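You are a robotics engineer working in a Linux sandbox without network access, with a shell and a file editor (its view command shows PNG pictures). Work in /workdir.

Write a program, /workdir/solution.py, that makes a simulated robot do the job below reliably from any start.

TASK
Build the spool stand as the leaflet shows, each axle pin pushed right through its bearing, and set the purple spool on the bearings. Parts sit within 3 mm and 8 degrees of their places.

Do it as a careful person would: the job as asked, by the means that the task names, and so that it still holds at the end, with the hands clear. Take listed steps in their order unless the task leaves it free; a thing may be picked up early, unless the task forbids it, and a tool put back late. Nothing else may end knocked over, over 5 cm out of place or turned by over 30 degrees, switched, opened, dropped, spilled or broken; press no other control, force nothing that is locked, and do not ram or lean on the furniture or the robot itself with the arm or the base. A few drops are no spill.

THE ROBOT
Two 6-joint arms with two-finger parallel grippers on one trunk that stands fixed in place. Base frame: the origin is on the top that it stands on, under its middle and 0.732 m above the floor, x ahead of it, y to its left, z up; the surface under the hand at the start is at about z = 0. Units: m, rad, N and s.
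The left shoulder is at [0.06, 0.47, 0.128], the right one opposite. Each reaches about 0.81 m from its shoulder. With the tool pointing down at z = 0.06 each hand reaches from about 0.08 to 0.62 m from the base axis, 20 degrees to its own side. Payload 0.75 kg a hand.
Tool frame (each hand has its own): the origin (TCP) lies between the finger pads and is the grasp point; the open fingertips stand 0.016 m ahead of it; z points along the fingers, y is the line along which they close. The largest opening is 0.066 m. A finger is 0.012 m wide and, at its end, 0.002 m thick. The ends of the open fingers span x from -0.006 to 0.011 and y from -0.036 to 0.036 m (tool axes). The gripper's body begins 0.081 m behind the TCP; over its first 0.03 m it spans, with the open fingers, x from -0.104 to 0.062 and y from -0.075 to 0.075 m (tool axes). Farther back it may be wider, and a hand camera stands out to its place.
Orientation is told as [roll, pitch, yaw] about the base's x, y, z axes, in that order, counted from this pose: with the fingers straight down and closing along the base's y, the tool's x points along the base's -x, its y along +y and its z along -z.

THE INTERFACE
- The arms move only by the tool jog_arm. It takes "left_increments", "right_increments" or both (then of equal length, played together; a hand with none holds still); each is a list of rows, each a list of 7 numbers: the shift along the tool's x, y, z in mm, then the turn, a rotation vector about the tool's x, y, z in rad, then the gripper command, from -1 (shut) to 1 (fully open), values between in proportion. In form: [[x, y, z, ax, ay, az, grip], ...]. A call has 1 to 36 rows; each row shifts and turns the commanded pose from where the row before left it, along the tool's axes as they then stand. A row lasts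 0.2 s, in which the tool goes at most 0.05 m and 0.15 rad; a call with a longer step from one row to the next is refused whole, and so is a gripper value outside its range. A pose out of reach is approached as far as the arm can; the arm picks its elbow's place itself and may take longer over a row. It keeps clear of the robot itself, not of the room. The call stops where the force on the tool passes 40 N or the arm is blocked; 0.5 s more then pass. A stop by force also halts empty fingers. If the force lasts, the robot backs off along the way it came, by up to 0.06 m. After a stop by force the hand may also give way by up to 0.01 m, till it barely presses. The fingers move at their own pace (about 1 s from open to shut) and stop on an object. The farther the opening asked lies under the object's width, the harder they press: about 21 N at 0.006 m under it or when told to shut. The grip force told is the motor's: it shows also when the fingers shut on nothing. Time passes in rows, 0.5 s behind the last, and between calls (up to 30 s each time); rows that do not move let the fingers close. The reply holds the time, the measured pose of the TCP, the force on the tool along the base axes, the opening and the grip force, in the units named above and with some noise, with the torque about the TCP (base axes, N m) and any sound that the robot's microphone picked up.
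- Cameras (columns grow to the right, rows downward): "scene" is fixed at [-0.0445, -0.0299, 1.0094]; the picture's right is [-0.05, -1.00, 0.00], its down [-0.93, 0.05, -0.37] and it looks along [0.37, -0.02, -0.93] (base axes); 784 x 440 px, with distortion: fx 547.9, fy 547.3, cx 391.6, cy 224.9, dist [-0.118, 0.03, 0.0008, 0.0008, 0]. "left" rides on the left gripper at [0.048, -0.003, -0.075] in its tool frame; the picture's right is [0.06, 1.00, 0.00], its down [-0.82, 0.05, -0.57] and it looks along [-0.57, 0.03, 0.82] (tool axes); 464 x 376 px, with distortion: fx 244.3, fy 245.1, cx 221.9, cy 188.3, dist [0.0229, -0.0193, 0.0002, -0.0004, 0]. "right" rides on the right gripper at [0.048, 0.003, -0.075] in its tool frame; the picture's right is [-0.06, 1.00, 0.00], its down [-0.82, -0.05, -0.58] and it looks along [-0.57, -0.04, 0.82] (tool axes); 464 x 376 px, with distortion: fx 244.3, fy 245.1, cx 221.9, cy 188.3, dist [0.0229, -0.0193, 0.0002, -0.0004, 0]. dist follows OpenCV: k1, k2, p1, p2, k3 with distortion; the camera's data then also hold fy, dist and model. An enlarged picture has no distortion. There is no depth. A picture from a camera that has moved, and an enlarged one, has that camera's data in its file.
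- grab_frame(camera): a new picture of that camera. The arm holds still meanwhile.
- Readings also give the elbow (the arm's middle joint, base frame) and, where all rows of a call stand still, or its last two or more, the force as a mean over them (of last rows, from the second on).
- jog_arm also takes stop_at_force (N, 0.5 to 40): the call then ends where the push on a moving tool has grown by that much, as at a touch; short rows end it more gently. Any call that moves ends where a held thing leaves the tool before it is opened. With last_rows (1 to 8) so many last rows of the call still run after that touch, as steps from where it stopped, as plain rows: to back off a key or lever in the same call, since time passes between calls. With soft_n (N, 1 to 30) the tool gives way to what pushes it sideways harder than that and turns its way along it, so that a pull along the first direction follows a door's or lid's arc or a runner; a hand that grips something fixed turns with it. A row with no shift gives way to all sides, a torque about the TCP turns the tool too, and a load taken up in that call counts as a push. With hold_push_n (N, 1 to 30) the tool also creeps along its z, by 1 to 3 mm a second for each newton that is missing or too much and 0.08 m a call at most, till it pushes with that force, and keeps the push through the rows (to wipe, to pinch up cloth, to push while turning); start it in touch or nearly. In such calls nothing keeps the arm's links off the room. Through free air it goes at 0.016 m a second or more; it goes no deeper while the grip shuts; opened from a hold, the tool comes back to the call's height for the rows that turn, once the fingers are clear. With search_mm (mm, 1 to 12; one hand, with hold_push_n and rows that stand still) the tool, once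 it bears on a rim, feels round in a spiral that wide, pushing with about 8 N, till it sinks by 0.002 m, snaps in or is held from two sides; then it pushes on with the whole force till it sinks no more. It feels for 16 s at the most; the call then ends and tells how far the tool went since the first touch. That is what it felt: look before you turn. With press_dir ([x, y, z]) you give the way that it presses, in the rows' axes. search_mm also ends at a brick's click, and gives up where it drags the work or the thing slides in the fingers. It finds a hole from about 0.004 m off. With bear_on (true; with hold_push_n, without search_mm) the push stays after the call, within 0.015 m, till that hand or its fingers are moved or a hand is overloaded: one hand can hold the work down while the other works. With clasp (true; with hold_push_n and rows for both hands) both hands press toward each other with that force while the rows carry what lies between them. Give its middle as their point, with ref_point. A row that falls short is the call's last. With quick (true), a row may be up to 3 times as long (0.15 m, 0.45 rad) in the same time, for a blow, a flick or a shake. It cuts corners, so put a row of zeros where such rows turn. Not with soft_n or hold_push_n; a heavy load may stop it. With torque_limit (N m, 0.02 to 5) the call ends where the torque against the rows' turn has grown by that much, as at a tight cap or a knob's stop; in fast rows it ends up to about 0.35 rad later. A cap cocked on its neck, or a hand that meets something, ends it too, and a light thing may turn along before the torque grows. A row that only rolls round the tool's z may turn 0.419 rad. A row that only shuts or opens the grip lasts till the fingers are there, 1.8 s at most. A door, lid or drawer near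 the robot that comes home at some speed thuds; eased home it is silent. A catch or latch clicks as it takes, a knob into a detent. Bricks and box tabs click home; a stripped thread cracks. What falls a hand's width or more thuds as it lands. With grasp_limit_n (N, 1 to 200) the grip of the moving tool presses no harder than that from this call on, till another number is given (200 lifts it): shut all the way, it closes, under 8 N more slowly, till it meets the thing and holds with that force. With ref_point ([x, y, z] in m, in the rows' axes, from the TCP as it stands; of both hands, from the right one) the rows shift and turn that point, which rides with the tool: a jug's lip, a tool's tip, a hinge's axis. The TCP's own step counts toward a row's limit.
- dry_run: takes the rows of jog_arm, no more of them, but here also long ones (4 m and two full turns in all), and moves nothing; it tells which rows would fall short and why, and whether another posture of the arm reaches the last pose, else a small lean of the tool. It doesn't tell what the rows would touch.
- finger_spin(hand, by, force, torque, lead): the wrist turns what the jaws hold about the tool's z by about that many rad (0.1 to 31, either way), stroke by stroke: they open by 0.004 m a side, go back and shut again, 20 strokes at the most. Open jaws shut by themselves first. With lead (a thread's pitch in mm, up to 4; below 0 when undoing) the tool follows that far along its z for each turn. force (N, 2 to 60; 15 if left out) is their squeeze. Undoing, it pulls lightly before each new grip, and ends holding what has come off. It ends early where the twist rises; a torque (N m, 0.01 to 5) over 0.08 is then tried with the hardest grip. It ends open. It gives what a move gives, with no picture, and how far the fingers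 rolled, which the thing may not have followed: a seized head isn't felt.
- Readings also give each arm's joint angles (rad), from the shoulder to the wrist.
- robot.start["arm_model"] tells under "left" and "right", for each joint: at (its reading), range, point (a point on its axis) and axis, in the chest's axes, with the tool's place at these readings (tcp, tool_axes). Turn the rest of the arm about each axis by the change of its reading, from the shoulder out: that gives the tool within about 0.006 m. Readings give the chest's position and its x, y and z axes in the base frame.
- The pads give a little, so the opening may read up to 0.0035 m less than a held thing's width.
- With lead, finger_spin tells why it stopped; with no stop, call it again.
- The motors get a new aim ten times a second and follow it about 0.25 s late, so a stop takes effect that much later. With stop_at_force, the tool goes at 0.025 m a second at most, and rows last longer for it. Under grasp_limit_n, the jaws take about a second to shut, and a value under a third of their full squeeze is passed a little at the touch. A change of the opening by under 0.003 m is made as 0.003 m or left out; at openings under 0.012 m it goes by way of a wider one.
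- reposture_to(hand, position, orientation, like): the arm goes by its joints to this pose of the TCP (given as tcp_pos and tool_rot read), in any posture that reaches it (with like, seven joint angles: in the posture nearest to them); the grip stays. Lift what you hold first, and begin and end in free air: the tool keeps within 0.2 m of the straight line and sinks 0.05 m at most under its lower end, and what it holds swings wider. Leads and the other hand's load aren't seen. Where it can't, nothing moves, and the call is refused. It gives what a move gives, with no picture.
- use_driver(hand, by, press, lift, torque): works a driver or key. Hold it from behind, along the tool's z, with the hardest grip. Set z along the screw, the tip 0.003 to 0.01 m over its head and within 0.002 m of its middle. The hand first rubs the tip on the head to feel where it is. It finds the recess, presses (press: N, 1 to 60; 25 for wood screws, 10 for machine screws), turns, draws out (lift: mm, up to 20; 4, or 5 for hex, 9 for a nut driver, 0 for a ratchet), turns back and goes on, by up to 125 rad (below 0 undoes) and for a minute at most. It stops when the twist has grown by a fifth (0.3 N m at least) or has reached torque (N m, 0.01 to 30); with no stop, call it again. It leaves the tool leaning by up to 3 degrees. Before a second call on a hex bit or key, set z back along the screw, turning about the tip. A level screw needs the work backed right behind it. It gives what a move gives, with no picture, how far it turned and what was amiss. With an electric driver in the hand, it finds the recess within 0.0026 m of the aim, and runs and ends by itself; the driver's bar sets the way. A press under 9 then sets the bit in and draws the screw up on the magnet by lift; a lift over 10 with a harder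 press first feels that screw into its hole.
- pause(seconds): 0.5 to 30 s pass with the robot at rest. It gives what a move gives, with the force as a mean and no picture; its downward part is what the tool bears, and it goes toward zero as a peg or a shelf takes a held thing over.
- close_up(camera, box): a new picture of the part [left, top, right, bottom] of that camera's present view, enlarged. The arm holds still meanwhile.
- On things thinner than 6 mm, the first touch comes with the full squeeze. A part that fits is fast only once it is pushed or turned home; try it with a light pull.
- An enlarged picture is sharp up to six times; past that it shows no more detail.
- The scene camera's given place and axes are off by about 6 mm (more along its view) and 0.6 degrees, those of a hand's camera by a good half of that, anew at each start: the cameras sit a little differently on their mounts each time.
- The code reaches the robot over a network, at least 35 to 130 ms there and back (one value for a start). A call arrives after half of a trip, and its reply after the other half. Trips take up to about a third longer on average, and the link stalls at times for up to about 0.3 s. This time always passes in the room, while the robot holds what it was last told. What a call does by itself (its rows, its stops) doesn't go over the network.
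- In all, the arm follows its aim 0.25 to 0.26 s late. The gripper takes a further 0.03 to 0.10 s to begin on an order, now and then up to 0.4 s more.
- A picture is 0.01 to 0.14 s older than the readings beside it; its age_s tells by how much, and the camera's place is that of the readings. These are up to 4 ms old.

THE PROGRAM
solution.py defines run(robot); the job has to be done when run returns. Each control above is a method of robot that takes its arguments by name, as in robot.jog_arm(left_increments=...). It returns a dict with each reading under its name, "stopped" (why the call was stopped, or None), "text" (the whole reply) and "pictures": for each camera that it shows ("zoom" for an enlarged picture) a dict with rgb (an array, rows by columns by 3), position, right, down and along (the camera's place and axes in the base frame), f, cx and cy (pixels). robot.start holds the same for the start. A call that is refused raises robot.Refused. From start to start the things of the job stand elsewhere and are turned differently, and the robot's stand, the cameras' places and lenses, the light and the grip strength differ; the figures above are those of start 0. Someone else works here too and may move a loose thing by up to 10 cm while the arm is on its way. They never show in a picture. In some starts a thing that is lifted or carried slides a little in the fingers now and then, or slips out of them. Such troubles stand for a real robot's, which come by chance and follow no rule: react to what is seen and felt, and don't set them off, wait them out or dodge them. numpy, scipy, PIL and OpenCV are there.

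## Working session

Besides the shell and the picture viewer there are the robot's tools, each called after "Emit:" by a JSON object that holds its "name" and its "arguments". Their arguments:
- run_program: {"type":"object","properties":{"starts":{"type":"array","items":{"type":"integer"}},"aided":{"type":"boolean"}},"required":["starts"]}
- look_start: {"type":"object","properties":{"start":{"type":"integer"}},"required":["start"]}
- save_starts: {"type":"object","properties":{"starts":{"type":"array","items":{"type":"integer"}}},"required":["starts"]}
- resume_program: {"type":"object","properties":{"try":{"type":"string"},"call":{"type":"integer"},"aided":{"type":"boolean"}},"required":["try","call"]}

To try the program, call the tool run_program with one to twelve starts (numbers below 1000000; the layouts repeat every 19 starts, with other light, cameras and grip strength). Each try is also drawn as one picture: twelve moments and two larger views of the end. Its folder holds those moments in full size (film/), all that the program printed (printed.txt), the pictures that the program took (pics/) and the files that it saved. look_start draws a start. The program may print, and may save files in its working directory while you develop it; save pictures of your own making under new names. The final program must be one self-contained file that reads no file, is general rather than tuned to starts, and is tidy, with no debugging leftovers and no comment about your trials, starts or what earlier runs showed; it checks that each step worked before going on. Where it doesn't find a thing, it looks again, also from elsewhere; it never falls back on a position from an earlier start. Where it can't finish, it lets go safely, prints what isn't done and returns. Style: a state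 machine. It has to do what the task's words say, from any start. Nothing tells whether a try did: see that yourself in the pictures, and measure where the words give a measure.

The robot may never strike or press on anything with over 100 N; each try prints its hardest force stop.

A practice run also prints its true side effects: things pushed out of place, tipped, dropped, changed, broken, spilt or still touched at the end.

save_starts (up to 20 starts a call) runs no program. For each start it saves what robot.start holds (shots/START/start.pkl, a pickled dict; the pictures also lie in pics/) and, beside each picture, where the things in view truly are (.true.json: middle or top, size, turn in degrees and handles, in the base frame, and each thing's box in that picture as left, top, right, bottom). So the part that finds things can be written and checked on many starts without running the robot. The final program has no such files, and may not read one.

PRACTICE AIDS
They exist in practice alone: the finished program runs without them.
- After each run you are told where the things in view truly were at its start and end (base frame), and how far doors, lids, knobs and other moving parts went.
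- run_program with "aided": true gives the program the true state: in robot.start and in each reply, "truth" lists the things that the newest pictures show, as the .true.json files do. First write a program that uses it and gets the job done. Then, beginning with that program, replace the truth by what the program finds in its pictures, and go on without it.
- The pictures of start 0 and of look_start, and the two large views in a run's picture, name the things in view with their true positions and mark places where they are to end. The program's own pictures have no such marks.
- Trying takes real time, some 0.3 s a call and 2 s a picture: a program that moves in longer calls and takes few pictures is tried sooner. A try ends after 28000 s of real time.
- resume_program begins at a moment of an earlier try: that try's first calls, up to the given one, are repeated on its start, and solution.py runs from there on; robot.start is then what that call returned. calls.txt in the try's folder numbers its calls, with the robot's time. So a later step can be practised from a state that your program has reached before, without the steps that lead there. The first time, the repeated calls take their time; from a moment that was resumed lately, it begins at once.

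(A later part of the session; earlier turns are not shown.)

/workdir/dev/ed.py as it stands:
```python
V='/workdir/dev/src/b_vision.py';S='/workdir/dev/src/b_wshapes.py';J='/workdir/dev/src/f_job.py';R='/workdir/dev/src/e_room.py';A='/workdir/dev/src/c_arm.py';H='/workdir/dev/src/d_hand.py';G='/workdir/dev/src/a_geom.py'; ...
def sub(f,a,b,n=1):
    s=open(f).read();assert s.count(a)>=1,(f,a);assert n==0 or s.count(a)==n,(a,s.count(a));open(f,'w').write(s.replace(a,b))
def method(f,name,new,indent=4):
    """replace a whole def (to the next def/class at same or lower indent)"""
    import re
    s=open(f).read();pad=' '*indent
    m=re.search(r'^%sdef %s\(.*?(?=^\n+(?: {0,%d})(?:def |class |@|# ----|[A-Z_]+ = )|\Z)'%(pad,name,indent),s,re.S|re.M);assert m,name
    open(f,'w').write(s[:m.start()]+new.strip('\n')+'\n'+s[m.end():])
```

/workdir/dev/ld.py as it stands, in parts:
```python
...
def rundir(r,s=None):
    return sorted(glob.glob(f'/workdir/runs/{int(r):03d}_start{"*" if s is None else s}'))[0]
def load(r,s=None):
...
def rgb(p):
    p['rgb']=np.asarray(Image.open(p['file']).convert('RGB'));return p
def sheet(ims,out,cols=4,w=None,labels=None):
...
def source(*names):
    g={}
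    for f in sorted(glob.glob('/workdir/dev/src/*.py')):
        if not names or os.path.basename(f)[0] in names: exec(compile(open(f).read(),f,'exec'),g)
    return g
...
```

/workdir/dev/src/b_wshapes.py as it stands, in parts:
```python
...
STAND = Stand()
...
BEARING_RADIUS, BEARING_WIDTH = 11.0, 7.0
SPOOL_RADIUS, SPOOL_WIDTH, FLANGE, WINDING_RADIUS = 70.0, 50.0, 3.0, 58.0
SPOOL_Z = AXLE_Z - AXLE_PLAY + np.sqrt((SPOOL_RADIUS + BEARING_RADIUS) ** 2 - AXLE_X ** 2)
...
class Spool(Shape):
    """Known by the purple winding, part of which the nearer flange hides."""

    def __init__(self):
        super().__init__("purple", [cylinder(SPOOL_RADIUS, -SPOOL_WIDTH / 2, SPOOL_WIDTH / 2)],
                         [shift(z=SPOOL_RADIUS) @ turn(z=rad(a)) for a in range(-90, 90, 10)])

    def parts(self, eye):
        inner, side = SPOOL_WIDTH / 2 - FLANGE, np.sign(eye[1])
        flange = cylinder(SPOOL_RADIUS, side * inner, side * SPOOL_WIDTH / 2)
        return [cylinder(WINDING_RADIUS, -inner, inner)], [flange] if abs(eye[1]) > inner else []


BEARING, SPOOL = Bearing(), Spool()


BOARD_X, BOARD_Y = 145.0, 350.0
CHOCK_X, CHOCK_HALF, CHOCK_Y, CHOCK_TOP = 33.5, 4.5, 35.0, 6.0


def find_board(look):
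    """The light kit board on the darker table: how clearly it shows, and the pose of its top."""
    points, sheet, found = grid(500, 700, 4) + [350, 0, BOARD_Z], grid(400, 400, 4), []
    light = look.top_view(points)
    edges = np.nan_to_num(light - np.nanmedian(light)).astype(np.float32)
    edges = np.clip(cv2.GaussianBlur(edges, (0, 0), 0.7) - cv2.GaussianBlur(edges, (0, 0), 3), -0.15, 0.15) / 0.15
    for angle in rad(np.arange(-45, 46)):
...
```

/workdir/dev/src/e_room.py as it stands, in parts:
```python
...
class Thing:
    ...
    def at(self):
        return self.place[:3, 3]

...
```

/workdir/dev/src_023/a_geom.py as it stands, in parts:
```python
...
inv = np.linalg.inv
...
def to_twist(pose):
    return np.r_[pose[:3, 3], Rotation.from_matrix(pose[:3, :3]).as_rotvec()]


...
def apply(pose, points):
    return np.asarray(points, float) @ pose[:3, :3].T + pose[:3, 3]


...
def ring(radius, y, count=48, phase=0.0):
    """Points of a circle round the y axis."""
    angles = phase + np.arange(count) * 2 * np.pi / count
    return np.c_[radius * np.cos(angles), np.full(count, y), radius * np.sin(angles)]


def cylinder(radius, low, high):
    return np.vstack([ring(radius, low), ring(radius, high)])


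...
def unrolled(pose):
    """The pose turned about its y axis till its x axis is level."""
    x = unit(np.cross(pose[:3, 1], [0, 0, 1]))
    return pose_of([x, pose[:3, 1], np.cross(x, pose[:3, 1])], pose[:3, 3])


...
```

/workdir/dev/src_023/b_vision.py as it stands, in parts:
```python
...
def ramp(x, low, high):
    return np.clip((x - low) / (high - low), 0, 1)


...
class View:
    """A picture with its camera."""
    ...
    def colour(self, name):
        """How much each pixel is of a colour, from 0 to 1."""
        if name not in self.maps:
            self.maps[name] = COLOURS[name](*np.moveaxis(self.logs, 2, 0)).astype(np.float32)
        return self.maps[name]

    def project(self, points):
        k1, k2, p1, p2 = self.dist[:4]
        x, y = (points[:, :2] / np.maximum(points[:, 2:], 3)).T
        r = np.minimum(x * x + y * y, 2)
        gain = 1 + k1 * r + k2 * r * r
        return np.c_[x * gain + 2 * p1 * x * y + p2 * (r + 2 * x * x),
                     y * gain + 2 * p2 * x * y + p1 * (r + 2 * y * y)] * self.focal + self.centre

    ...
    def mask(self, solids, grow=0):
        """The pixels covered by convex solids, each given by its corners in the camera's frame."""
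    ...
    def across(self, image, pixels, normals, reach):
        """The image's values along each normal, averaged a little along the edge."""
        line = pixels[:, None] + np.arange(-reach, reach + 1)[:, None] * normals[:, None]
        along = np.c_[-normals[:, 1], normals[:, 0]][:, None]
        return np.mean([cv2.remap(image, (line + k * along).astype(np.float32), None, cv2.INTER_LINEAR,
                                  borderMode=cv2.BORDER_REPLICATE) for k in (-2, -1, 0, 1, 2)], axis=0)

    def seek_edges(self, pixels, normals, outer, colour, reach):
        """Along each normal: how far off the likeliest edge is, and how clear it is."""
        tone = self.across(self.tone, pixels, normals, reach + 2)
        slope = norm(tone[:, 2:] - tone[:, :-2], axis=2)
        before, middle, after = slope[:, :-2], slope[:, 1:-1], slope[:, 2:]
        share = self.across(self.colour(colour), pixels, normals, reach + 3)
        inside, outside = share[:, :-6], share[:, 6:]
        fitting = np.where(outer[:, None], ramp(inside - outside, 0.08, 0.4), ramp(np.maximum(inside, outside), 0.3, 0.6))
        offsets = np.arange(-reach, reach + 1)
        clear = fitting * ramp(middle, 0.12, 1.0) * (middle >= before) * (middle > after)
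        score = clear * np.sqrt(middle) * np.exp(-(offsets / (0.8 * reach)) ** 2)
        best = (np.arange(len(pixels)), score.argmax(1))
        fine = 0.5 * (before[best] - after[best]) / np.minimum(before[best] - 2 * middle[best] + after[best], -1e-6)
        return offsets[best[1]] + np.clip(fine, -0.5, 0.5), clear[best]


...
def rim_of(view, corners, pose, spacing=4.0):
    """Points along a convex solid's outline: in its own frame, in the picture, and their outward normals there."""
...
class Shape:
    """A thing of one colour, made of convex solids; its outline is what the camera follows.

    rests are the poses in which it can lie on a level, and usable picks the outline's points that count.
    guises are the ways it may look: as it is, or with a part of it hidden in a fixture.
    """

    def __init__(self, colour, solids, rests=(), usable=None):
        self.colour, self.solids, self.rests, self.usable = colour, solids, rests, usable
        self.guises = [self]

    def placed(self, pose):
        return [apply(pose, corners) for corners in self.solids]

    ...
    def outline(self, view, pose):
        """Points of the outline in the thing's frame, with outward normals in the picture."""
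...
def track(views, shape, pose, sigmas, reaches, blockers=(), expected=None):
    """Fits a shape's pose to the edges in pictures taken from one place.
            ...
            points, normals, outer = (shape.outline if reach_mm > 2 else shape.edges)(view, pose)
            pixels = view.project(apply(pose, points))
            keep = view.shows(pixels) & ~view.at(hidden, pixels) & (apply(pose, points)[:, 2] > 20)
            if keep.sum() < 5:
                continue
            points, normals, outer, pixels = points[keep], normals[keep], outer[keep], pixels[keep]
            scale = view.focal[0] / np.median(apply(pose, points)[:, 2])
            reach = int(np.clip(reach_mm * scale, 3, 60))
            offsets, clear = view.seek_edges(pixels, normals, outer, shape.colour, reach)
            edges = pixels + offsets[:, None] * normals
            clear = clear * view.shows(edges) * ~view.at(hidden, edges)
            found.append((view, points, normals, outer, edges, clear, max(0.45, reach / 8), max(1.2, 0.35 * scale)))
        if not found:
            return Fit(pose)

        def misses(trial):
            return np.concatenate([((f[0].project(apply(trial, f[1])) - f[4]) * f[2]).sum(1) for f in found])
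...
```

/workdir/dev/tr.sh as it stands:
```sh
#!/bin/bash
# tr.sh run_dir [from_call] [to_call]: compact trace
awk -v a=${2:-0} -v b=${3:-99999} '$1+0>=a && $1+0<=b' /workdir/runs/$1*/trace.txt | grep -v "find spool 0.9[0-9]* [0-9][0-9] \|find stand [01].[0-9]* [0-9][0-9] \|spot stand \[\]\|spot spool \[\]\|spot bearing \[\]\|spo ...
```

```bash
cd /workdir; for s in 12 17 1 4 7 10 13 14; do echo == $s; grep -n "WATCH_STAND" runs/025_start$s/trace.txt | head -2; grep "spool offset\|SET_SPOOL\|CHECK_SPOOL\|WATCH_STAND" runs/025_start$s/trace.txt | head -30 | cut -c1-100; done; ls runs/025_start12; cat runs/025_start12/printed.txt | tail -40 | cut -c1-200
```

```text
== 12
344:345 WATCH_STAND right t 572.0
345 WATCH_STAND right t 572.0
348 SET_SPOOL right t 
351   spool offset [ 2.22 -3.86 18.7 ]
355   spool offset [ 0.2  -0.28 13.66]
358   spool offset [-1.42  1.61  1.65]
360 CHECK_SPOOL right t 592.4
362   spool offset [-1.02  3.83 -0.01]
== 17
419:422 WATCH_STAND right t 730.4
461:459 WATCH_STAND right t 
422 WATCH_STAND right t 730.4
425 SET_SPOOL right t 
428   spool offset [ 1.47 -4.75 20.75]
431   spool offset [ 0.62 -0.12  9.84]
434   spool offset [-0.92  2.2   4.7 ]
438   spool offset [ 0.59  2.04 11.26]
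441   spool offset [ 0.88  0.13 10.16]
444   spool offset [0.51 2.11 7.15]
448   spool offset [ 0.93  1.66 11.9 ]
452   spool offset [ 0.24 -0.05  9.78]
459 WATCH_STAND right t 
462 SET_SPOOL right t 
466   spool offset [ 0.68 -2.62 19.73]
469   spool offset [-0.22  0.13 12.86]
472   spool offset [-0.87  2.01  3.8 ]
474 CHECK_SPOOL right t 789.3
476   spool offset [-3.18  2.54  3.26]
== 1
310:320 WATCH_STAND right t 560.7
320 WATCH_STAND right t 560.7
323 SET_SPOOL right t 
326   spool offset [ 0.67 -3.77 19.19]
330   spool offset [-0.06 -0.89 11.73]
333   spool offset [-0.46  1.31  1.54]
335 CHECK_SPOOL right t 580.8
337   spool offset [-1.35  1.42  1.23]
== 4
471:475 WATCH_STAND right t 817.4
475 WATCH_STAND right t 817.4
478 SET_SPOOL right t 
481   spool offset [-2.27 -3.77 17.14]
488   spool offset [-0.3   1.17 13.17]
491   spool offset [-0.74  1.13  0.83]
493 CHECK_SPOOL right t 839.8
495   spool offset [-0.55  0.89  0.55]
== 7
372:381 WATCH_STAND right t 633.3
381 WATCH_STAND right t 633.3
384 SET_SPOOL right t 
389   spool offset [ 2.24  1.28 16.62]
392   spool offset [0.5  0.88 3.56]
394 CHECK_SPOOL right t 665.6
396   spool offset [ 0.54  0.53 -0.52]
== 10
348:345 WATCH_STAND right t 582.0
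345 WATCH_STAND right t 582.0
348 SET_SPOOL right t 
351   spool offset [ 0.12 -0.33 18.72]
354   spool offset [1.46 0.37 0.79]
356 CHECK_SPOOL right t 597.6
358   spool offset [1.06 1.55 0.96]
== 13
348:362 WATCH_STAND right t 627.1
362 WATCH_STAND right t 627.1
365 SET_SPOOL right t 
369   spool offset [ 2.13  0.1  16.9 ]
372   spool offset [ 0.22 -0.9  -0.18]
374 CHECK_SPOOL right t 651.2
376   spool offset [ 0.45 -0.58 -0.5 ]
== 14
307:334 WATCH_STAND right t 585.8
334 WATCH_STAND right t 585.8
337 SET_SPOOL right t 
340   spool offset [ 1.44 -0.45 16.21]
343   spool offset [0.82 0.43 0.65]
345 CHECK_SPOOL right t 604.4
347   spool offset [0.32 1.54 0.01]
calls.txt
ck.pkl
film
film.png
fits.pkl
pics
printed.txt
rec.pkl
solution.py
trace.txt
Trouble in grasp: the left hand stopped: stopped in row 5 (left hand): the held thing left the tool; the commanded pose is now the measured one
Trouble in check_spool: the spool does not sit on the bearings
Not done: 1 spool not in place.
calls 686
```

```bash
cd /workdir; cat > dev/t_spool.py <<'X'
import sys;sys.path.insert(0,'/workdir/dev')
from ld import *
import cv2
g=source()
def show(run,start,call):
    st,log,P=load(run,start);fits=pickle.load(open(rundir(run,start)+'/fits.pkl','rb'))
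    p=[q for q in P if q['call']==call][0];v=g['View'](rgb(p));im=np.array(v.rgb)
    im=cv2.resize(im,None,fx=2,fy=2,interpolation=cv2.INTER_CUBIC)
    for n,name,pose,cam,bl in fits:
        if call-1<=n<=call and name in('spool',):
            pts,nr,_=g['SPOOL'].outline(v,pose)
            for x,y in v.project(g['apply'](pose,pts)): cv2.circle(im,(int(2*x+.5),int(2*y+.5)),1,(255,255,0),-1)
            for c in g['SPOOL'].placed(pose):
                for x,y in v.project(c): cv2.circle(im,(int(2*x+.5),int(2*y+.5)),2,(255,0,0),-1)
    return im
if __name__=='__main__':
    a=sys.argv[1:];ims=[show(a[i],a[i+1],int(a[i+2])) for i in range(0,len(a),3)]
    sheet(ims,'/tmp/a.png',2)
X
export OMP_NUM_THREADS=1; python3 dev/t_spool.py 25 12 362 25 17 476; dev/tr.sh 025_start12 345 364
```

```text
345 go [-0.2 1.3 1.2 -0.1 -0 -0.1] w 49.6 [-1.7 -1.7 -7.4]
345 WATCH_STAND right t 572.0
346 find spool 0.98 109 at [197.7 -321.5 102.9 0.6 -0.3 -80.9] moved [-0.8 0.2 1.4 0.3 0 -0.4]
348 find stand 0.82 363 at [220.2 -25 7.2 0.5 0.3 0.8] moved [-0.5 4.2 -1.8 0.5 0.3 0 ]
348 SET_SPOOL right t 
350 find stand 0.93 253 at [220.6 -25.5 7.7 0.5 0.1 1 ] moved [-0.1 0.7 -1.3 0.5 0.1 0.1]
351 find spool 0.93 175 at [223.2 -31.3 116 1.2 -0.1 2.3] moved [1.1 -3.7 -3 1.5 -0 1.2]
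351 spool offset [2.22 -3.86 18.7 ]
353 settle True [0.4 0.3 -0.3 0 -0.1 0.1] q [1.23 0.45 1.13 -0.06 1.61 1.26]
354 find stand 0.95 187 at [220.8 -25.9 7.9 0.4 0 0.9] moved [0.2 0.2 -1.1 0.4 0 -0.1]
355 find spool 0.92 183 at [221.1 -26.7 111.3 0.2 0.1 0.9] moved [0.9 -0.4 -0.6 0.2 0 0 ]
355 spool offset [0.2 -0.28 13.66]
356 go [-0.3 0.7 -0.6 0 0.2 0.2] w 49.6 [-1.9 -4.6 -7.5]
357 find stand 0.96 146 at [220.6 -25.8 8 0.2 0.3 1 ] moved [-0.1 0.5 -1 0.2 0.3 0.1]
358 find spool 0.88 180 at [219.6 -24.4 99.3 0 -0.2 1.2] moved [-1.5 2.7 1.6 0.1 -0 0.5]
358 spool offset [-1.42 1.61 1.65]
359 grip 66 -> 65.6
360 CHECK_SPOOL right t 592.4
361 find stand 0.96 143 at [220.7 -26 7.9 0.3 0.2 1.1] moved [-0 -0.1 -1.1 0.3 0.2 0.1]
362 find spool 0.88 191 at [219.9 -23.4 97.6 0.9 -0.2 1.1] moved [0.3 0.9 -1.7 0.9 0 -0.1]
362 spool offset [-1.02 3.83 -0.01]
362 !! Trouble('the spool does not sit on the bearings')
362 RECOVER right t 
363 grip 66 -> 65.6
```

View /tmp/a.png

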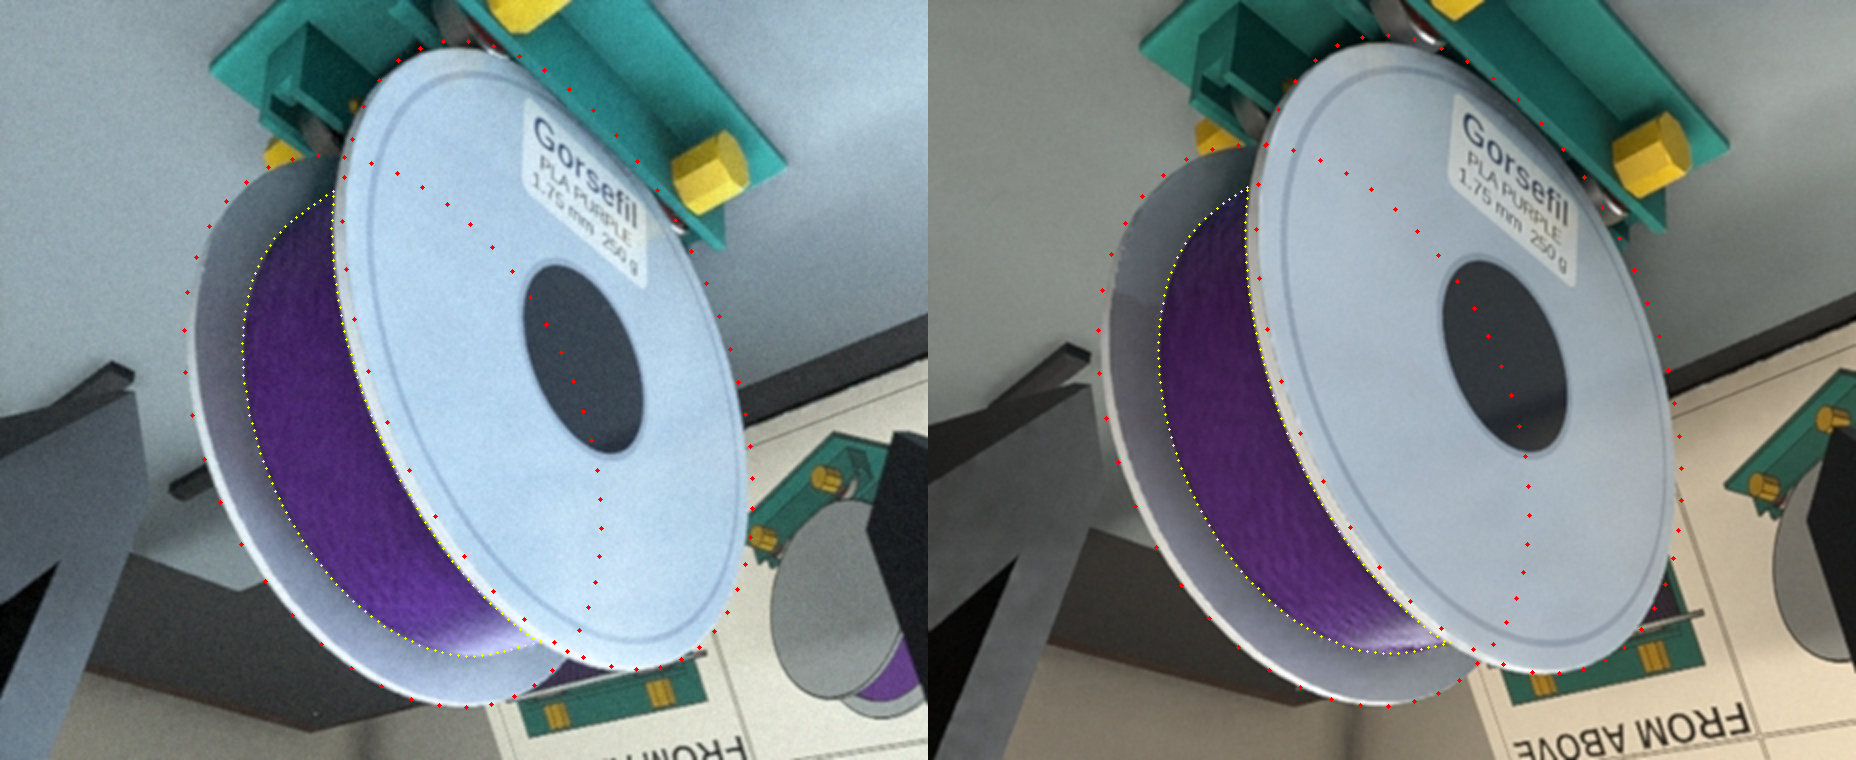

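```bash
cd /workdir; cp -r dev/src dev/src_026; cat dev/src/a_geom.py | sed -n 1,104p; python3 - <<'X'
import json,glob
f=sorted(glob.glob('/workdir/shots/0/**/*scene*.true.json',recursive=True))[0]
for t in json.load(open(f)):
    if 'spool' in str(t.get('name','')): print(t)
X
```

```text
"""Builds the spool stand: four bearings, four axle pins, then the spool on top.

Lengths are in mm and angles in rad. A pose is a 4 x 4 matrix; "a_in_b" takes points of frame a to frame b.
"""
import itertools

import cv2
import numpy as np
from scipy.spatial import cKDTree
from scipy.spatial.transform import Rotation

inv = np.linalg.inv
norm = np.linalg.norm
rad = np.radians


# ---------------------------------------------------------------- geometry

def unit(v):
    return v / (norm(v, axis=-1, keepdims=True) + 1e-12)


def shift(x=0.0, y=0.0, z=0.0):
    pose = np.eye(4)
    pose[:3, 3] = x, y, z
    return pose


def turn(x=0.0, y=0.0, z=0.0):
    pose = np.eye(4)
    pose[:3, :3] = cv2.Rodrigues(np.array([x, y, z], float))[0]
    return pose


def from_twist(twist):
    """The pose that shifts by the first three numbers and turns by the last three."""
    return shift(*twist[:3]) @ turn(*twist[3:])


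def to_twist(pose):
    return np.r_[pose[:3, 3], Rotation.from_matrix(pose[:3, :3]).as_rotvec()]


def pose_of(axes, origin):
    pose = shift(*origin)
    pose[:3, :3] = Rotation.from_matrix(np.transpose(axes)).as_matrix()
    return pose


def apply(pose, points):
    return np.asarray(points, float) @ pose[:3, :3].T + pose[:3, 3]


def gap(pose, target):
    """Shift and turn from a pose to a target, along the world's axes."""
    return np.r_[target[:3, 3] - pose[:3, 3], Rotation.from_matrix(target[:3, :3] @ pose[:3, :3].T).as_rotvec()]


def heading(pose):
    return np.arctan2(pose[1, 0], pose[0, 0])


def wrap(angle, period=2 * np.pi):
    return (angle + period / 2) % period - period / 2


def box(low, high):
    return np.array(list(itertools.product(*zip(low, high))), float)


def ring(radius, y, count=48, phase=0.0):
    """Points of a circle round the y axis."""
    angles = phase + np.arange(count) * 2 * np.pi / count
    return np.c_[radius * np.cos(angles), np.full(count, y), radius * np.sin(angles)]


def cylinder(radius, low, high):
    return np.vstack([ring(radius, low), ring(radius, high)])


def box_distance(points, low, high):
    """How far points lie outside a box; negative inside it."""
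    beyond = np.maximum(np.subtract(low, points), np.subtract(points, high))
    return norm(np.maximum(beyond, 0), axis=-1) + np.minimum(beyond.max(-1), 0)


def levelled(pose):
    """The pose without its tilt."""
    return shift(*pose[:3, 3]) @ turn(z=heading(pose))


def unrolled(pose):
    """The pose turned about its y axis till its x axis is level."""
    x = unit(np.cross(pose[:3, 1], [0, 0, 1]))
    return pose_of([x, pose[:3, 1], np.cross(x, pose[:3, 1])], pose[:3, 3])


DOWN = turn(y=np.pi)


def posture(facing, lean=0):
    """A hand over its fingertips: its camera faces that way (degrees), and its body leans by that much the same way."""
    return turn(z=rad(facing)) @ turn(y=rad(lean)) @ DOWN
Traceback (most recent call last):
  File "<stdin>", line 4, in <module>
AttributeError: 'str' object has no attribute 'get'
```

```bash
cd /workdir; cat > /tmp/e.py <<'X'
import sys;sys.path.insert(0,'/workdir/dev')
from ed import *
sub(V,'''    def seek_edges(self, pixels, normals, outer, colour, reach):
        """Along each normal: how far off the likeliest edge is, and how clear it is."""''','''    def seek_edges(self, pixels, normals, outer, shape, reach):
        """Along each normal: how far off the likeliest edge of a shape is, and how clear it is."""''')
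sub(V,'''self.across(self.colour(colour), pixels, normals, reach + 3)''','''self.across(self.colour(shape.colour), pixels, normals, reach + 3)''')
sub(V,'''        fitting = np.where(outer[:, None], ramp(inside - outside, 0.08, 0.4), ramp(np.maximum(inside, outside), 0.3, 0.6))
''','''        within = ramp(np.maximum(inside, outside), 0.3, 0.6) if shape.one_coloured else 1.0
        fitting = np.where(outer[:, None], ramp(inside - outside, 0.08, 0.4), within)
''')
sub(V,'''outer, shape.colour, reach)''','''outer, shape, reach)''')
sub(V,'''    """A thing of one colour, made of convex solids; its outline is what the camera follows.
''','''    """A thing known by its colour, made of convex solids; the camera follows the outline of that colour, then all its edges.
''')
sub(V,'''    def __init__(self, colour, solids, rests=(), usable=None):''','''    one_coloured = True

    def __init__(self, colour, solids, rests=(), usable=None):''')
sub(S,'''    """Known by the purple winding, part of which the nearer flange hides."""
''','''    """Known by the purple winding, part of which the nearer flange hides."""

    one_coloured = False
''')
sub(S,'''[flange] if abs(eye[1]) > inner else []
''','''[flange] if abs(eye[1]) > inner else []

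    def edges(self, view, pose):
        """The purple's outline, the outlines of the flanges as far as they stand over the rails, and the hub."""
        eye, found = inv(pose)[:3, 3], [self.outline(view, pose)]
        faces = np.copysign(SPOOL_WIDTH / 2, eye[1]) * np.array([1, -1])
        near, far = (cylinder(SPOOL_RADIUS, face - np.copysign(FLANGE, face), face) for face in faces)
        winding = cylinder(WINDING_RADIUS, *faces)
        hub = [(ring(HUB_RADIUS, faces[0]), [])] * bool(abs(eye[1]) > SPOOL_WIDTH)
        for corners, covers in [(near, [winding]), (far, [near, winding])] + hub:
            own, pixels, out = rim_of(view, corners, pose)
            covered = view.at(view.mask([apply(pose, cover) for cover in covers], 4), pixels)
            keep = ~covered & (own[:, 2] > 8 - SPOOL_RADIUS)
            found.append((own[keep], out[keep], np.zeros(keep.sum(), bool)))
        return tuple(np.concatenate(parts) for parts in zip(*found))
''')
sub(S,'''SPOOL_RADIUS, SPOOL_WIDTH, FLANGE, WINDING_RADIUS = 70.0, 50.0, 3.0, 58.0''','''SPOOL_RADIUS, SPOOL_WIDTH, FLANGE, WINDING_RADIUS, HUB_RADIUS = 70.0, 50.0, 3.0, 58.0, 21.0''')
X
python3 /tmp/e.py
cat > dev/t_spool.py <<'X'
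import sys;sys.path.insert(0,'/workdir/dev')
from ld import *
import cv2,re
g=source();globals().update({k:g[k] for k in 'View SPOOL STAND apply inv track unrolled SPOOL_Z SPOOL_RADIUS to_twist'.split()})
def cases(run,start):
    d=rundir(run,start);st,log,P=load(run,start);fits=pickle.load(open(d+'/fits.pkl','rb'));out=[];state=None
    for l in open(d+'/trace.txt'):
        w=l.split()
        if len(w)>1 and w[1] in('SET_SPOOL','CHECK_SPOOL'): state=w[1]
        if 'spool offset' in l:
            n=int(w[0]);views=[View(rgb(q)) for q in P if q['call'] in(n-1,n)]
            sp=[f for f in fits if f[0]==n and f[1]=='spool'][-1];sd=[f for f in fits if f[0]==n-1 and f[1]=='stand'][-1]
            out.append((n,state,views,sp,sd))
    return out
def offset(sd,pose):
    own=unrolled(inv(sd[2])@pose);return apply(own,[0,0,-SPOOL_RADIUS])-[0,0,SPOOL_Z-SPOOL_RADIUS],own[:3,3]-[0,0,SPOOL_Z],np.degrees(to_twist(own)[3:])
def draw(v,pose):
    im=cv2.resize(np.array(v.rgb),None,fx=2,fy=2,interpolation=cv2.INTER_CUBIC)
    pts,nr,o=g['SPOOL'].edges(v,pose)
    for (x,y),oo in zip(v.project(apply(pose,pts)),o): cv2.circle(im,(int(2*x+1),int(2*y+1)),1,(255,255,0) if oo else (255,0,0),-1)
    return im
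def refit(views,sp):
    return track(views,g['SPOOL'],sp[2],[6,6,6,0.03,0.001,0.03],[5,3,2,2,1.5,1,1],sp[4])
if __name__=='__main__':
    ims=[]
    for run,s in [(25,s) for s in(12,17,1,4,7,10,13,14)]+[(24,2),(24,15)]:
        for n,state,views,sp,sd in cases(run,s):
            f=refit(views,sp);print(s,n,state[:5],'old',offset(sd,sp[2])[0],'new',*offset(sd,f.pose),round(f.support,2),f.count)
            if state[0]=='C' and s in(12,17): ims.append(draw(views[-1],f.pose))
    sheet(ims,'/tmp/a.png',2)
X
export OMP_NUM_THREADS=1; python3 dev/t_spool.py
```

```text
12 351 SET_S old [ 2.22 -3.86 18.7 ] new [ 1.55 -1.65 19.7 ] [ 1.59 -2.8  19.69] [0.94 0.02 1.95] 0.91 528
12 355 SET_S old [ 0.2  -0.28 13.66] new [-0.78  2.21 15.21] [-0.78  2.51 15.21] [-0.24 -0.    0.75] 0.88 541
12 358 SET_S old [-1.42  1.61  1.65] new [-1.13  1.37  1.88] [-1.13  1.79  1.88] [-0.34 -0.    0.47] 0.87 538
12 362 CHECK old [-1.02  3.83 -0.01] new [ 0.33  1.58 -0.99] [ 0.33  1.1  -0.99] [ 0.39 -0.   -0.09] 0.83 536
17 428 SET_S old [ 1.47 -4.75 20.75] new [ 2.16 -5.57 20.38] [ 2.17 -6.19 20.38] [0.5  0.   0.97] 0.97 516
17 431 SET_S old [ 0.62 -0.12  9.84] new [ 1.71 -1.89  9.12] [ 1.71 -1.55  9.12] [-0.28 -0.    0.28] 0.89 521
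17 434 SET_S old [-0.92  2.2   4.7 ] new [ 0.54 -0.42  3.6 ] [ 0.54 -1.24  3.59] [0.68 0.   0.02] 0.85 514
17 438 SET_S old [ 0.59  2.04 11.26] new [ 2.01 -0.49 10.22] [ 2.01 -0.16 10.22] [-0.27 -0.    0.17] 0.88 522
17 441 SET_S old [ 0.88  0.13 10.16] new [ 2.49 -2.75  8.93] [ 2.49 -2.29  8.93] [-0.38  0.   -0.07] 0.89 512
17 444 SET_S old [0.51 2.11 7.15] new [ 2.04 -0.68  6.  ] [ 2.04 -1.96  5.99] [1.05 0.   0.05] 0.89 515
17 448 SET_S old [ 0.93  1.66 11.9 ] new [ 2.6  -1.32 10.64] [ 2.59 -0.79 10.63] [-0.43 -0.    0.05] 0.89 523
17 452 SET_S old [ 0.24 -0.05  9.78] new [ 1.64 -2.85  8.79] [ 1.65 -2.15  8.79] [-0.57  0.   -0.18] 0.88 517
17 466 SET_S old [ 0.68 -2.62 19.73] new [ 0.75 -2.19 19.95] [ 0.78 -3.43 19.94] [1.02 0.01 1.24] 0.96 505
17 469 SET_S old [-0.22  0.13 12.86] new [ 0.33 -0.68 12.68] [ 0.33 -0.43 12.68] [-0.21 -0.    0.32] 0.89 514
17 472 SET_S old [-0.87  2.01  3.8 ] new [ 0.42 -0.2   2.89] [ 0.42 -0.95  2.89] [0.61 0.   0.12] 0.85 516
17 476 CHECK old [-3.18  2.54  3.26] new [-1.76 -0.15  2.25] [-1.76 -0.69  2.25] [0.44 0.   0.11] 0.87 543
1 326 SET_S old [ 0.67 -3.77 19.19] new [ 1.03 -3.67 19.18] [ 1.04 -3.93 19.18] [0.21 0.   1.01] 0.79 485
1 330 SET_S old [-0.06 -0.89 11.73] new [ 0.65 -1.7  11.43] [ 0.64 -0.92 11.42] [-0.64 -0.    0.37] 0.87 524
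1 333 SET_S old [-0.46  1.31  1.54] new [ 0.51 -0.02  0.96] [ 0.51 -0.09  0.96] [0.06 0.   0.15] 0.86 516
1 337 CHECK old [-1.35  1.42  1.23] new [-0.36  0.07  0.71] [-0.36 -0.28  0.71] [0.29 0.   0.11] 0.85 530
4 481 SET_S old [-2.27 -3.77 17.14] new [-1.87 -3.88 17.04] [-1.87 -4.32 17.04] [0.36 0.   0.15] 0.9 526
4 488 SET_S old [-0.3   1.17 13.17] new [ 0.41  0.32 12.87] [ 0.4   0.75 12.87] [-0.35 -0.    0.19] 0.86 541
4 491 SET_S old [-0.74  1.13  0.83] new [-0.12  0.48  0.55] [-0.12  0.22  0.55] [0.21 0.   0.21] 0.85 519
4 495 CHECK old [-0.55  0.89  0.55] new [-0.11  0.51  0.5 ] [-0.11  0.06  0.5 ] [0.37 0.   0.22] 0.84 539
7 389 SET_S old [ 2.24  1.28 16.62] new [ 1.04 -1.33 15.81] [ 1.04 -0.84 15.81] [   0.     -0.63 -179.69] 0.95 550
7 392 SET_S old [0.5  0.88 3.56] new [-0.82 -2.17  2.59] [-0.82 -1.77  2.59] [  0.     0.51 179.82] 0.97 554
7 396 CHECK old [ 0.54  0.53 -0.52] new [-0.43 -1.6  -1.25] [-0.43 -1.85 -1.25] [ -0.    -0.32 179.98] 0.95 560
10 351 SET_S old [ 0.12 -0.33 18.72] new [-0.35 -0.22 18.35] [-0.35 -0.6  18.35] [ 0.31 -0.   -0.33] 0.95 511
10 354 SET_S old [1.46 0.37 0.79] new [1.01 0.33 0.36] [ 1.   -0.41  0.35] [ 0.61 -0.   -0.59] 0.96 522
10 358 CHECK old [1.06 1.55 0.96] new [0.33 0.27 0.08] [0.33 0.22 0.08] [ 0.04 -0.   -0.39] 0.96 546
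13 369 SET_S old [ 2.13  0.1  16.9 ] new [ 1.62 -0.57 16.34] [ 1.62  0.05 16.34] [   0.     -0.79 -179.96] 0.95 539
13 372 SET_S old [ 0.22 -0.9  -0.18] new [-0.31 -1.72 -0.85] [-0.31 -1.71 -0.85] [  0.     0.01 179.59] 0.96 530
13 376 CHECK old [ 0.45 -0.58 -0.5 ] new [-0.05 -1.3  -1.15] [-0.06 -1.93 -1.15] [ -0.    -0.8  179.69] 0.98 552
14 340 SET_S old [ 1.44 -0.45 16.21] new [ 0.89 -2.03 15.58] [ 0.89 -1.75 15.58] [-0.23 -0.    0.03] 0.91 489
14 343 SET_S old [0.82 0.43 0.65] new [ 0.29 -1.23  0.08] [ 0.29 -1.16  0.08] [-0.06  0.   -0.01] 0.91 510
14 347 CHECK old [0.32 1.54 0.01] new [-0.36 -1.01 -0.82] [-0.36 -1.34 -0.82] [0.27 0.   0.69] 0.94 541
2 314 SET_S old [-1.1   2.07 19.11] new [ 0.24  0.36 18.31] [ 0.24 -0.64 18.31] [ 0.82 -0.   -0.07] 0.91 530
2 317 SET_S old [ 0.16 -0.98 11.65] new [ 1.02 -1.95 11.41] [ 1.01 -1.39 11.41] [-0.45 -0.    0.35] 0.88 530
2 320 SET_S old [-0.77  0.18  0.59] new [ 0.2  -0.91  0.19] [ 0.2  -0.96  0.19] [0.04 0.   0.18] 0.87 513
2 324 CHECK old [-1.83  1.12  1.08] new [-0.3  -0.93  0.11] [-0.3  -1.65  0.1 ] [0.6 0.  0.1] 0.88 538
15 337 SET_S old [-0.71 -3.99 22.23] new [-0.16 -4.59 22.12] [-0.15 -4.76 22.12] [0.14 0.   0.26] 0.93 517
15 341 SET_S old [-0.04  0.32 12.65] new [ 0.94 -1.23 12.14] [ 0.94 -1.01 12.14] [-0.18 -0.    0.31] 0.89 524
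15 344 SET_S old [-0.65  1.15  2.53] new [ 0.6  -0.79  1.73] [ 0.6  -1.05  1.73] [0.21 0.   0.13] 0.87 512
15 347 SET_S old [-0.77  1.83  2.73] new [ 0.5  -0.2   1.87] [ 0.5  -0.77  1.86] [0.47 0.   0.1 ] 0.89 511
15 350 SET_S old [ 1.87 -0.89 11.4 ] new [ 2.93 -2.49 10.79] [ 2.93 -1.99 10.78] [-0.41 -0.    0.04] 0.91 518
15 353 SET_S old [-1.04  2.04  2.02] new [0.1  0.33 1.35] [0.1  0.06 1.35] [0.22 0.   0.07] 0.89 524
15 357 SET_S old [ 0.16 -0.35 12.44] new [ 1.44 -2.47 11.62] [ 1.44 -1.79 11.62] [-0.55  0.   -0.16] 0.9 528
15 360 SET_S old [-0.19  1.84  2.57] new [ 1.04 -0.13  1.71] [ 1.04 -0.59  1.71] [ 0.38 -0.   -0.06] 0.89 522
15 377 SET_S old [ 0.03 -1.81 20.41] new [ 0.63 -2.13 20.24] [ 0.65 -3.61 20.23] [1.21 0.   0.45] 0.95 522
15 380 SET_S old [-0.32  0.67 11.34] new [ 0.59 -0.5  10.89] [ 0.59 -0.41 10.89] [-0.07 -0.    0.54] 0.89 519
15 383 SET_S old [-0.97  0.51  1.91] new [ 0.2  -1.26  1.17] [ 0.2  -1.66  1.17] [ 0.33 -0.   -0.07] 0.88 513
15 387 CHECK old [-1.5   1.35  2.36] new [ 0.05 -1.19  1.23] [ 0.05 -1.55  1.23] [0.3  0.   0.03] 0.89 529
```

View /tmp/a.png

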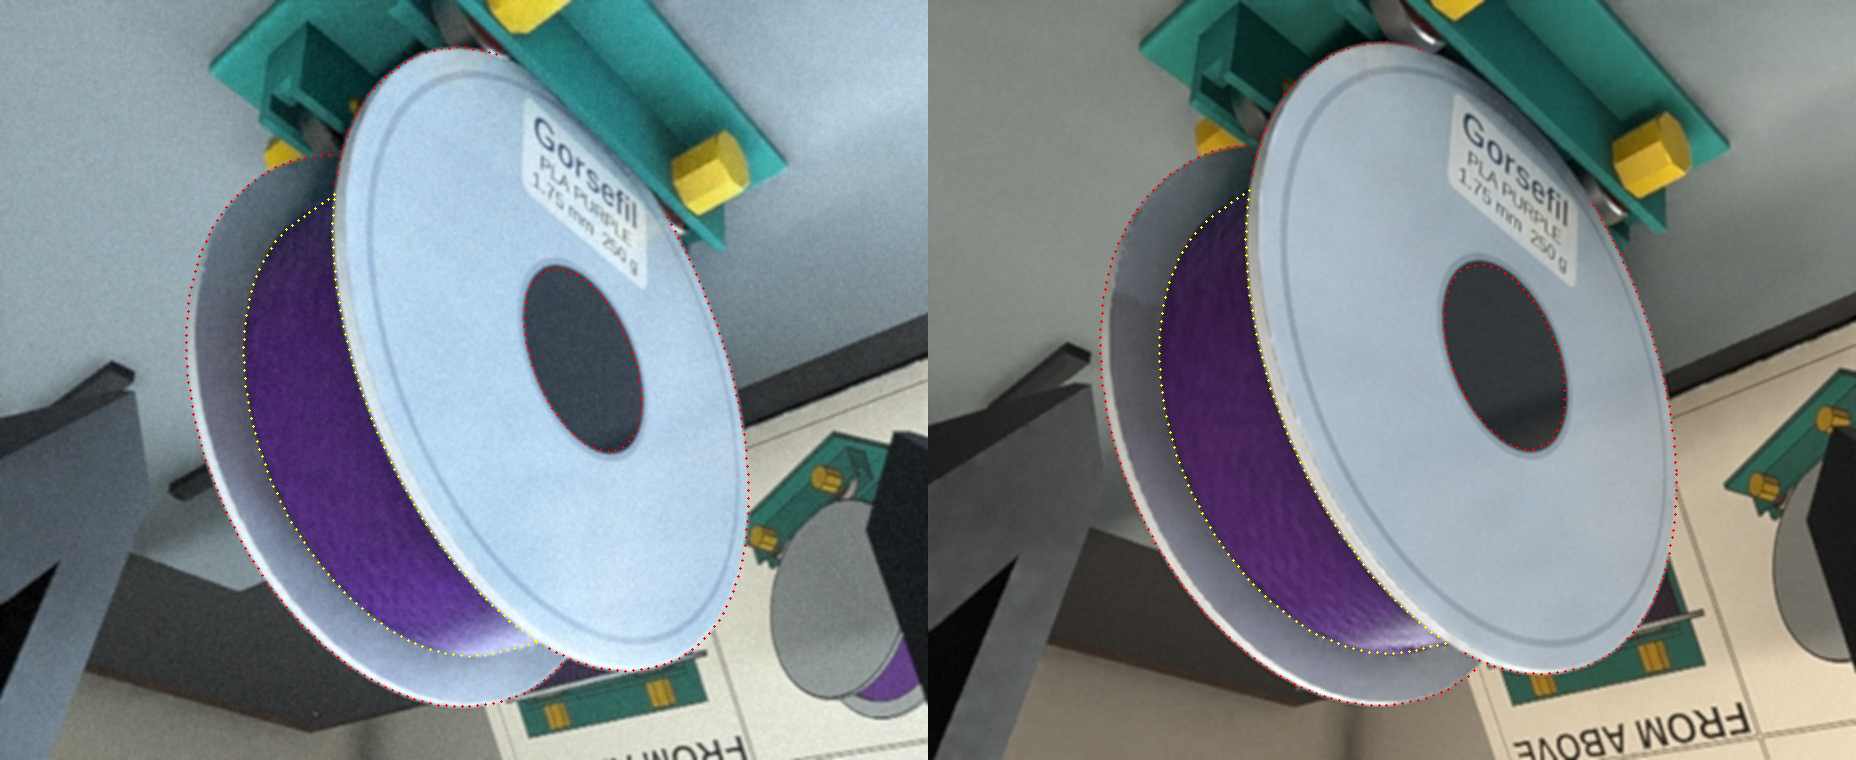

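```bash
cd /workdir; cat > /tmp/t.py <<'X'
import sys;sys.path.insert(0,'/workdir/dev')
from t_spool import *
for run,s in [(25,17),(25,12),(24,15),(25,7),(25,13)]:
    d=rundir(run,s);fits=pickle.load(open(d+'/fits.pkl','rb'))
    cs=cases(run,s)
    for n,state,views,sp,sd in cs:
        f=refit(views,sp)
        ref=sd[2]
        sd2=track(views,STAND,sd[2],g['resting'](np.eye(4),8,4,0.03,0.08),[3,2,1.2,1,1],list(sd[4])+SPOOL.placed(f.pose))
        print(s,n,state[:5],'cam',sd[2][:3,3],'->',to_twist(inv(ref)@sd2.pose)*[1,1,1,57,57,57],round(sd2.support,2),sd2.count,'off',offset((0,0,sd2.pose),f.pose)[0])
X
export OMP_NUM_THREADS=1; python3 /tmp/t.py
```

```text
17 428 SET_S cam [   1.15 -129.04  300.07] -> [-0.74  1.48  2.13  0.33 -0.48  0.25] 0.88 557 off [ 3.78 -6.85 18.26]
17 431 SET_S cam [   1.48 -129.63  299.95] -> [-0.53  1.3   1.96  0.34 -0.46  0.27] 0.9 433 off [ 3.01 -3.04  7.15]
17 434 SET_S cam [   1.07 -130.17  300.7 ] -> [-0.5   1.26  2.17  0.37 -0.53  0.3 ] 0.94 399 off [ 1.88 -1.55  1.42]
17 438 SET_S cam [  -0.59 -129.8   302.04] -> [-0.46  1.27  2.07  0.49 -0.55  0.35] 0.87 429 off [ 3.41 -1.54  8.13]
17 441 SET_S cam [  -0.59 -129.75  301.92] -> [-0.48  1.18  1.86  0.39 -0.45  0.27] 0.88 425 off [ 3.71 -3.77  7.07]
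17 444 SET_S cam [  -0.74 -129.99  302.28] -> [-0.35  1.22  1.95  0.53 -0.58  0.38] 0.92 428 off [ 3.33 -1.7   4.04]
17 448 SET_S cam [  -1.87 -129.31  302.67] -> [-0.35  0.88  1.41  0.4  -0.36  0.21] 0.9 440 off [ 3.56 -2.    9.22]
17 452 SET_S cam [  -2.4  -129.44  303.2 ] -> [-0.25  0.97  1.5   0.38 -0.46  0.34] 0.94 450 off [ 2.65 -3.65  7.3 ]
17 466 SET_S cam [   0.05 -131.72  295.97] -> [-0.51  1.13  1.67  0.43 -0.38  0.3 ] 0.91 563 off [ 1.97 -3.03 18.29]
17 469 SET_S cam [   0.27 -131.99  295.38] -> [-0.34  0.8   1.28  0.35 -0.28  0.17] 0.93 441 off [ 1.16 -1.29 11.41]
17 472 SET_S cam [   0.35 -132.79  295.76] -> [-0.27  0.92  1.58  0.4  -0.45  0.32] 0.92 403 off [ 1.4  -0.98  1.31]
17 476 CHECK cam [   0.51 -133.52  295.82] -> [-0.35  1.    1.76  0.38 -0.46  0.31] 0.92 388 off [-0.68 -1.01  0.51]
12 351 SET_S cam [   3.97 -142.28  291.28] -> [ 0.42 -0.38 -0.66  0.37 -0.17  0.12] 0.9 490 off [ 1.47 -1.   20.36]
12 355 SET_S cam [   3.5  -141.89  291.52] -> [ 0.74 -0.56 -1.15  0.35 -0.04  0.25] 0.93 408 off [-1.43  2.99 16.34]
12 358 SET_S cam [   3.27 -141.88  291.36] -> [ 1.06 -0.81 -1.21  0.41 -0.32  0.22] 0.92 347 off [-1.65  2.35  3.09]
12 362 CHECK cam [   3.04 -141.78  291.53] -> [ 1.   -0.85 -1.32  0.29 -0.33  0.24] 0.94 339 off [-0.15  2.52  0.31]
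15 337 SET_S cam [  -1.66 -130.88  300.28] -> [-0.69  1.12  1.76  0.04 -0.16  0.16] 0.93 527 off [ 0.84 -5.69 20.37]
15 341 SET_S cam [  -1.63 -130.93  299.96] -> [-0.56  1.01  1.37  0.14  0.01  0.25] 0.94 414 off [ 1.48 -2.17 10.78]
15 344 SET_S cam [  -1.46 -131.35  299.74] -> [-0.17  0.63  1.24  0.11 -0.28  0.3 ] 0.93 371 off [ 1.2  -1.38  0.49]
15 347 SET_S cam [  -1.35 -131.63  300.07] -> [-0.3   0.9   1.45  0.23 -0.24  0.37] 0.91 373 off [ 1.16 -1.03  0.42]
15 350 SET_S cam [  -1.33 -131.53  300.15] -> [-0.52  1.16  1.33  0.17  0.06  0.41] 0.92 437 off [ 3.32 -3.59  9.47]
15 353 SET_S cam [  -2.32 -131.61  300.72] -> [-0.22  0.92  1.33  0.15 -0.25  0.36] 0.94 367 off [ 0.7  -0.54  0.01]
15 357 SET_S cam [  -2.09 -131.9   300.93] -> [-0.44  0.98  1.41  0.04 -0.11  0.22] 0.93 452 off [ 2.06 -3.43 10.21]
15 360 SET_S cam [  -2.36 -131.76  301.56] -> [-0.28  0.91  1.4   0.16 -0.14  0.34] 0.93 373 off [ 1.54 -1.    0.32]
15 377 SET_S cam [   0.28 -135.    295.65] -> [-0.73  1.23  1.74  0.13 -0.02  0.22] 0.95 538 off [ 1.38 -3.28 18.51]
15 380 SET_S cam [   0.31 -135.1   295.55] -> [-0.48  1.05  1.26  0.15  0.12  0.35] 0.92 417 off [ 0.85 -1.48  9.63]
15 383 SET_S cam [   0.68 -135.67  295.15] -> [-0.25  0.68  1.2   0.11 -0.03  0.23] 0.94 381 off [ 0.5  -1.9  -0.02]
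15 387 CHECK cam [   0.76 -136.2   295.16] -> [-0.22  0.76  1.14  0.24 -0.12  0.38] 0.93 397 off [ 0.44 -1.87  0.1 ]
7 389 SET_S cam [  -4.05 -107.18  242.76] -> [-0.06 -0.69 -0.45 -0.1  -0.27  0.36] 0.9 464 off [ 1.59 -0.71 16.25]
7 392 SET_S cam [  -4.01 -107.13  242.71] -> [-0.27 -0.87 -0.83  0.08 -0.2   0.22] 0.92 440 off [-0.23 -1.26  3.42]
7 396 CHECK cam [  -3.96 -107.24  242.68] -> [-0.36 -0.99 -0.99 -0.06 -0.16  0.2 ] 0.94 387 off [ 0.18 -0.63 -0.26]
13 369 SET_S cam [  -3.41 -143.1   292.54] -> [ 0.12 -0.99 -0.96  0.24 -0.35  0.21] 0.95 408 off [ 2.16  0.57 17.29]
13 372 SET_S cam [  -3.35 -143.04  292.  ] -> [ 0.09 -1.3  -1.15  0.39 -0.35  0.14] 0.96 319 off [ 0.14 -0.28  0.31]
13 376 CHECK cam [  -3.31 -143.23  292.08] -> [ 0.07 -1.27 -1.13  0.42 -0.21  0.15] 0.95 308 off [ 0.2   0.11 -0.02]
```

```bash
cd /workdir; dev/tr.sh 025_start12 362 385 | head -50; echo; dev/tr.sh 025_start4 146 156; echo; dev/tr.sh 025_start4 176 184;  echo; dev/tr.sh 025_start17 334 345
```

```text
362 find spool 0.88 191 at [219.9 -23.4 97.6 0.9 -0.2 1.1] moved [0.3 0.9 -1.7 0.9 0 -0.1]
362 spool offset [-1.02 3.83 -0.01]
362 !! Trouble('the spool does not sit on the bearings')
362 RECOVER right t 
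363 grip 66 -> 65.6
366 SURVEY right t 601.8
370 LOCATE left t 
372 find spool 0.48 54 at [223.8 -30.6 79.2 -0.1 -0 1.4] moved [4.9 -3 0.2 -0.1 -0 1.4]
374 find spool 0.48 47 at [223.8 -31.5 79.2 -0.1 0 1.6] moved [4 -2.5 0.2 -0.1 0 1.6]
377 find spool 0.52 54 at [209.1 -31.1 79.3 -0.1 -0 0.1] moved [-4.7 -2.9 0.3 -0.1 -0 0.1]
378 LOCATE right t 
381 find spool 0.62 55 at [223.3 -23.1 79 0 0 -0.9] moved [2.8 -2.2 0 0 0 -0.9]
382 LOCATE right t 
384 find spool 0.62 55 at [223.1 -22.9 79 0 0 -0.9] moved [2.5 -2 0 0 0 -0.9]
385 LOCATE right t 

146 spot pin [(170, 109, 17, -90)]
146 find pin 1.0 171 at [170.3 109.2 17 3.2 2.9 -89.8] moved [-0.1 0 0.4 0.1 3.9 0.1]
147 find spool 1.0 45 at [244.9 -253.5 79 0.1 -0 0.6] moved [-0.4 -0.4 -0 0.1 -0 0.6]
147 LOCATE right t 
151 spot pin [(163, 111, 17, -90)]
151 find pin 1.0 180 at [162.4 111.2 15 -1.4 -0.1 -89.9] moved [0.1 -0.1 -1.6 -0.9 -1 0.1]
151 GRASP right t 
151 !! Trouble('no clear way for the right hand')
151 RECOVER right t 
152 grip 66 -> 65.5
153 go [0.3 1.1 -0.7 -0.1 -0.1 -0 ] w 65.5 [-4.3 -12.4 -4.6]
153 SURVEY right t 234.8

176 find spool 1.0 45 at [244.9 -253.5 79 0.1 -0 0.5] moved [-0.3 -0.3 -0 0.1 -0 0.5]
176 LOCATE right t 
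180 spot pin [(112, 47, 17, 30)]
180 find pin 1.0 181 at [112.3 47.5 15.9 0.9 -1.8 30.6] moved [-0 0.1 -0.7 0.4 -1.9 0.6]
180 GRASP right t 
180 !! Trouble('no clear way for the right hand')
180 RECOVER right t 
181 grip 66 -> 65.5
182 go [-0.1 0.2 0.2 -0.1 0 -0 ] w 65.5 [-2.7 -8.4 -4.2]
182 SURVEY right t 289.9

334 find stand 0.94 458 at [227 20.9 8.9 -0.1 -1.2 -3.5] moved [0.4 1.5 -0.1 -0.1 -1.2 0.4]
335 find head 0.98 194 at [264.7 49.7 27.4 15.8 -1.1 175.6] moved [-0.2 0.5 0 -0.5 -11.4 -0.1]
335 find head 0.98 194 at [264.7 49.7 27.4 15.9 -1.1 175.6] moved [-0.1 0.5 0 -0.5 3.6 -0 ]
335 find head 1.0 161 at [264.4 49.8 27 -13.5 0.3 176.1] moved [0.3 0.4 -0.4 -0.2 -7.3 0.2]
336 LOCATE left t 
339 spot pin [(179, 315, 17, -90)]
339 find pin 1.0 175 at [178.6 315.1 16.3 -0.6 1.5 -90.4] moved [-0 0.1 -0.3 -1.3 0.6 -0.3]
339 GRASP left t 
340 !! Trouble('the left hand stopped: out of reach')
340 RECOVER left t 587.6
341 grip 32 -> 32.1
342 go [0.1 -1.7 2.4 -0.1 0 -0 ] w 32.1 [-1 -0.3 -0.1]
342 SURVEY left t 590.1
```

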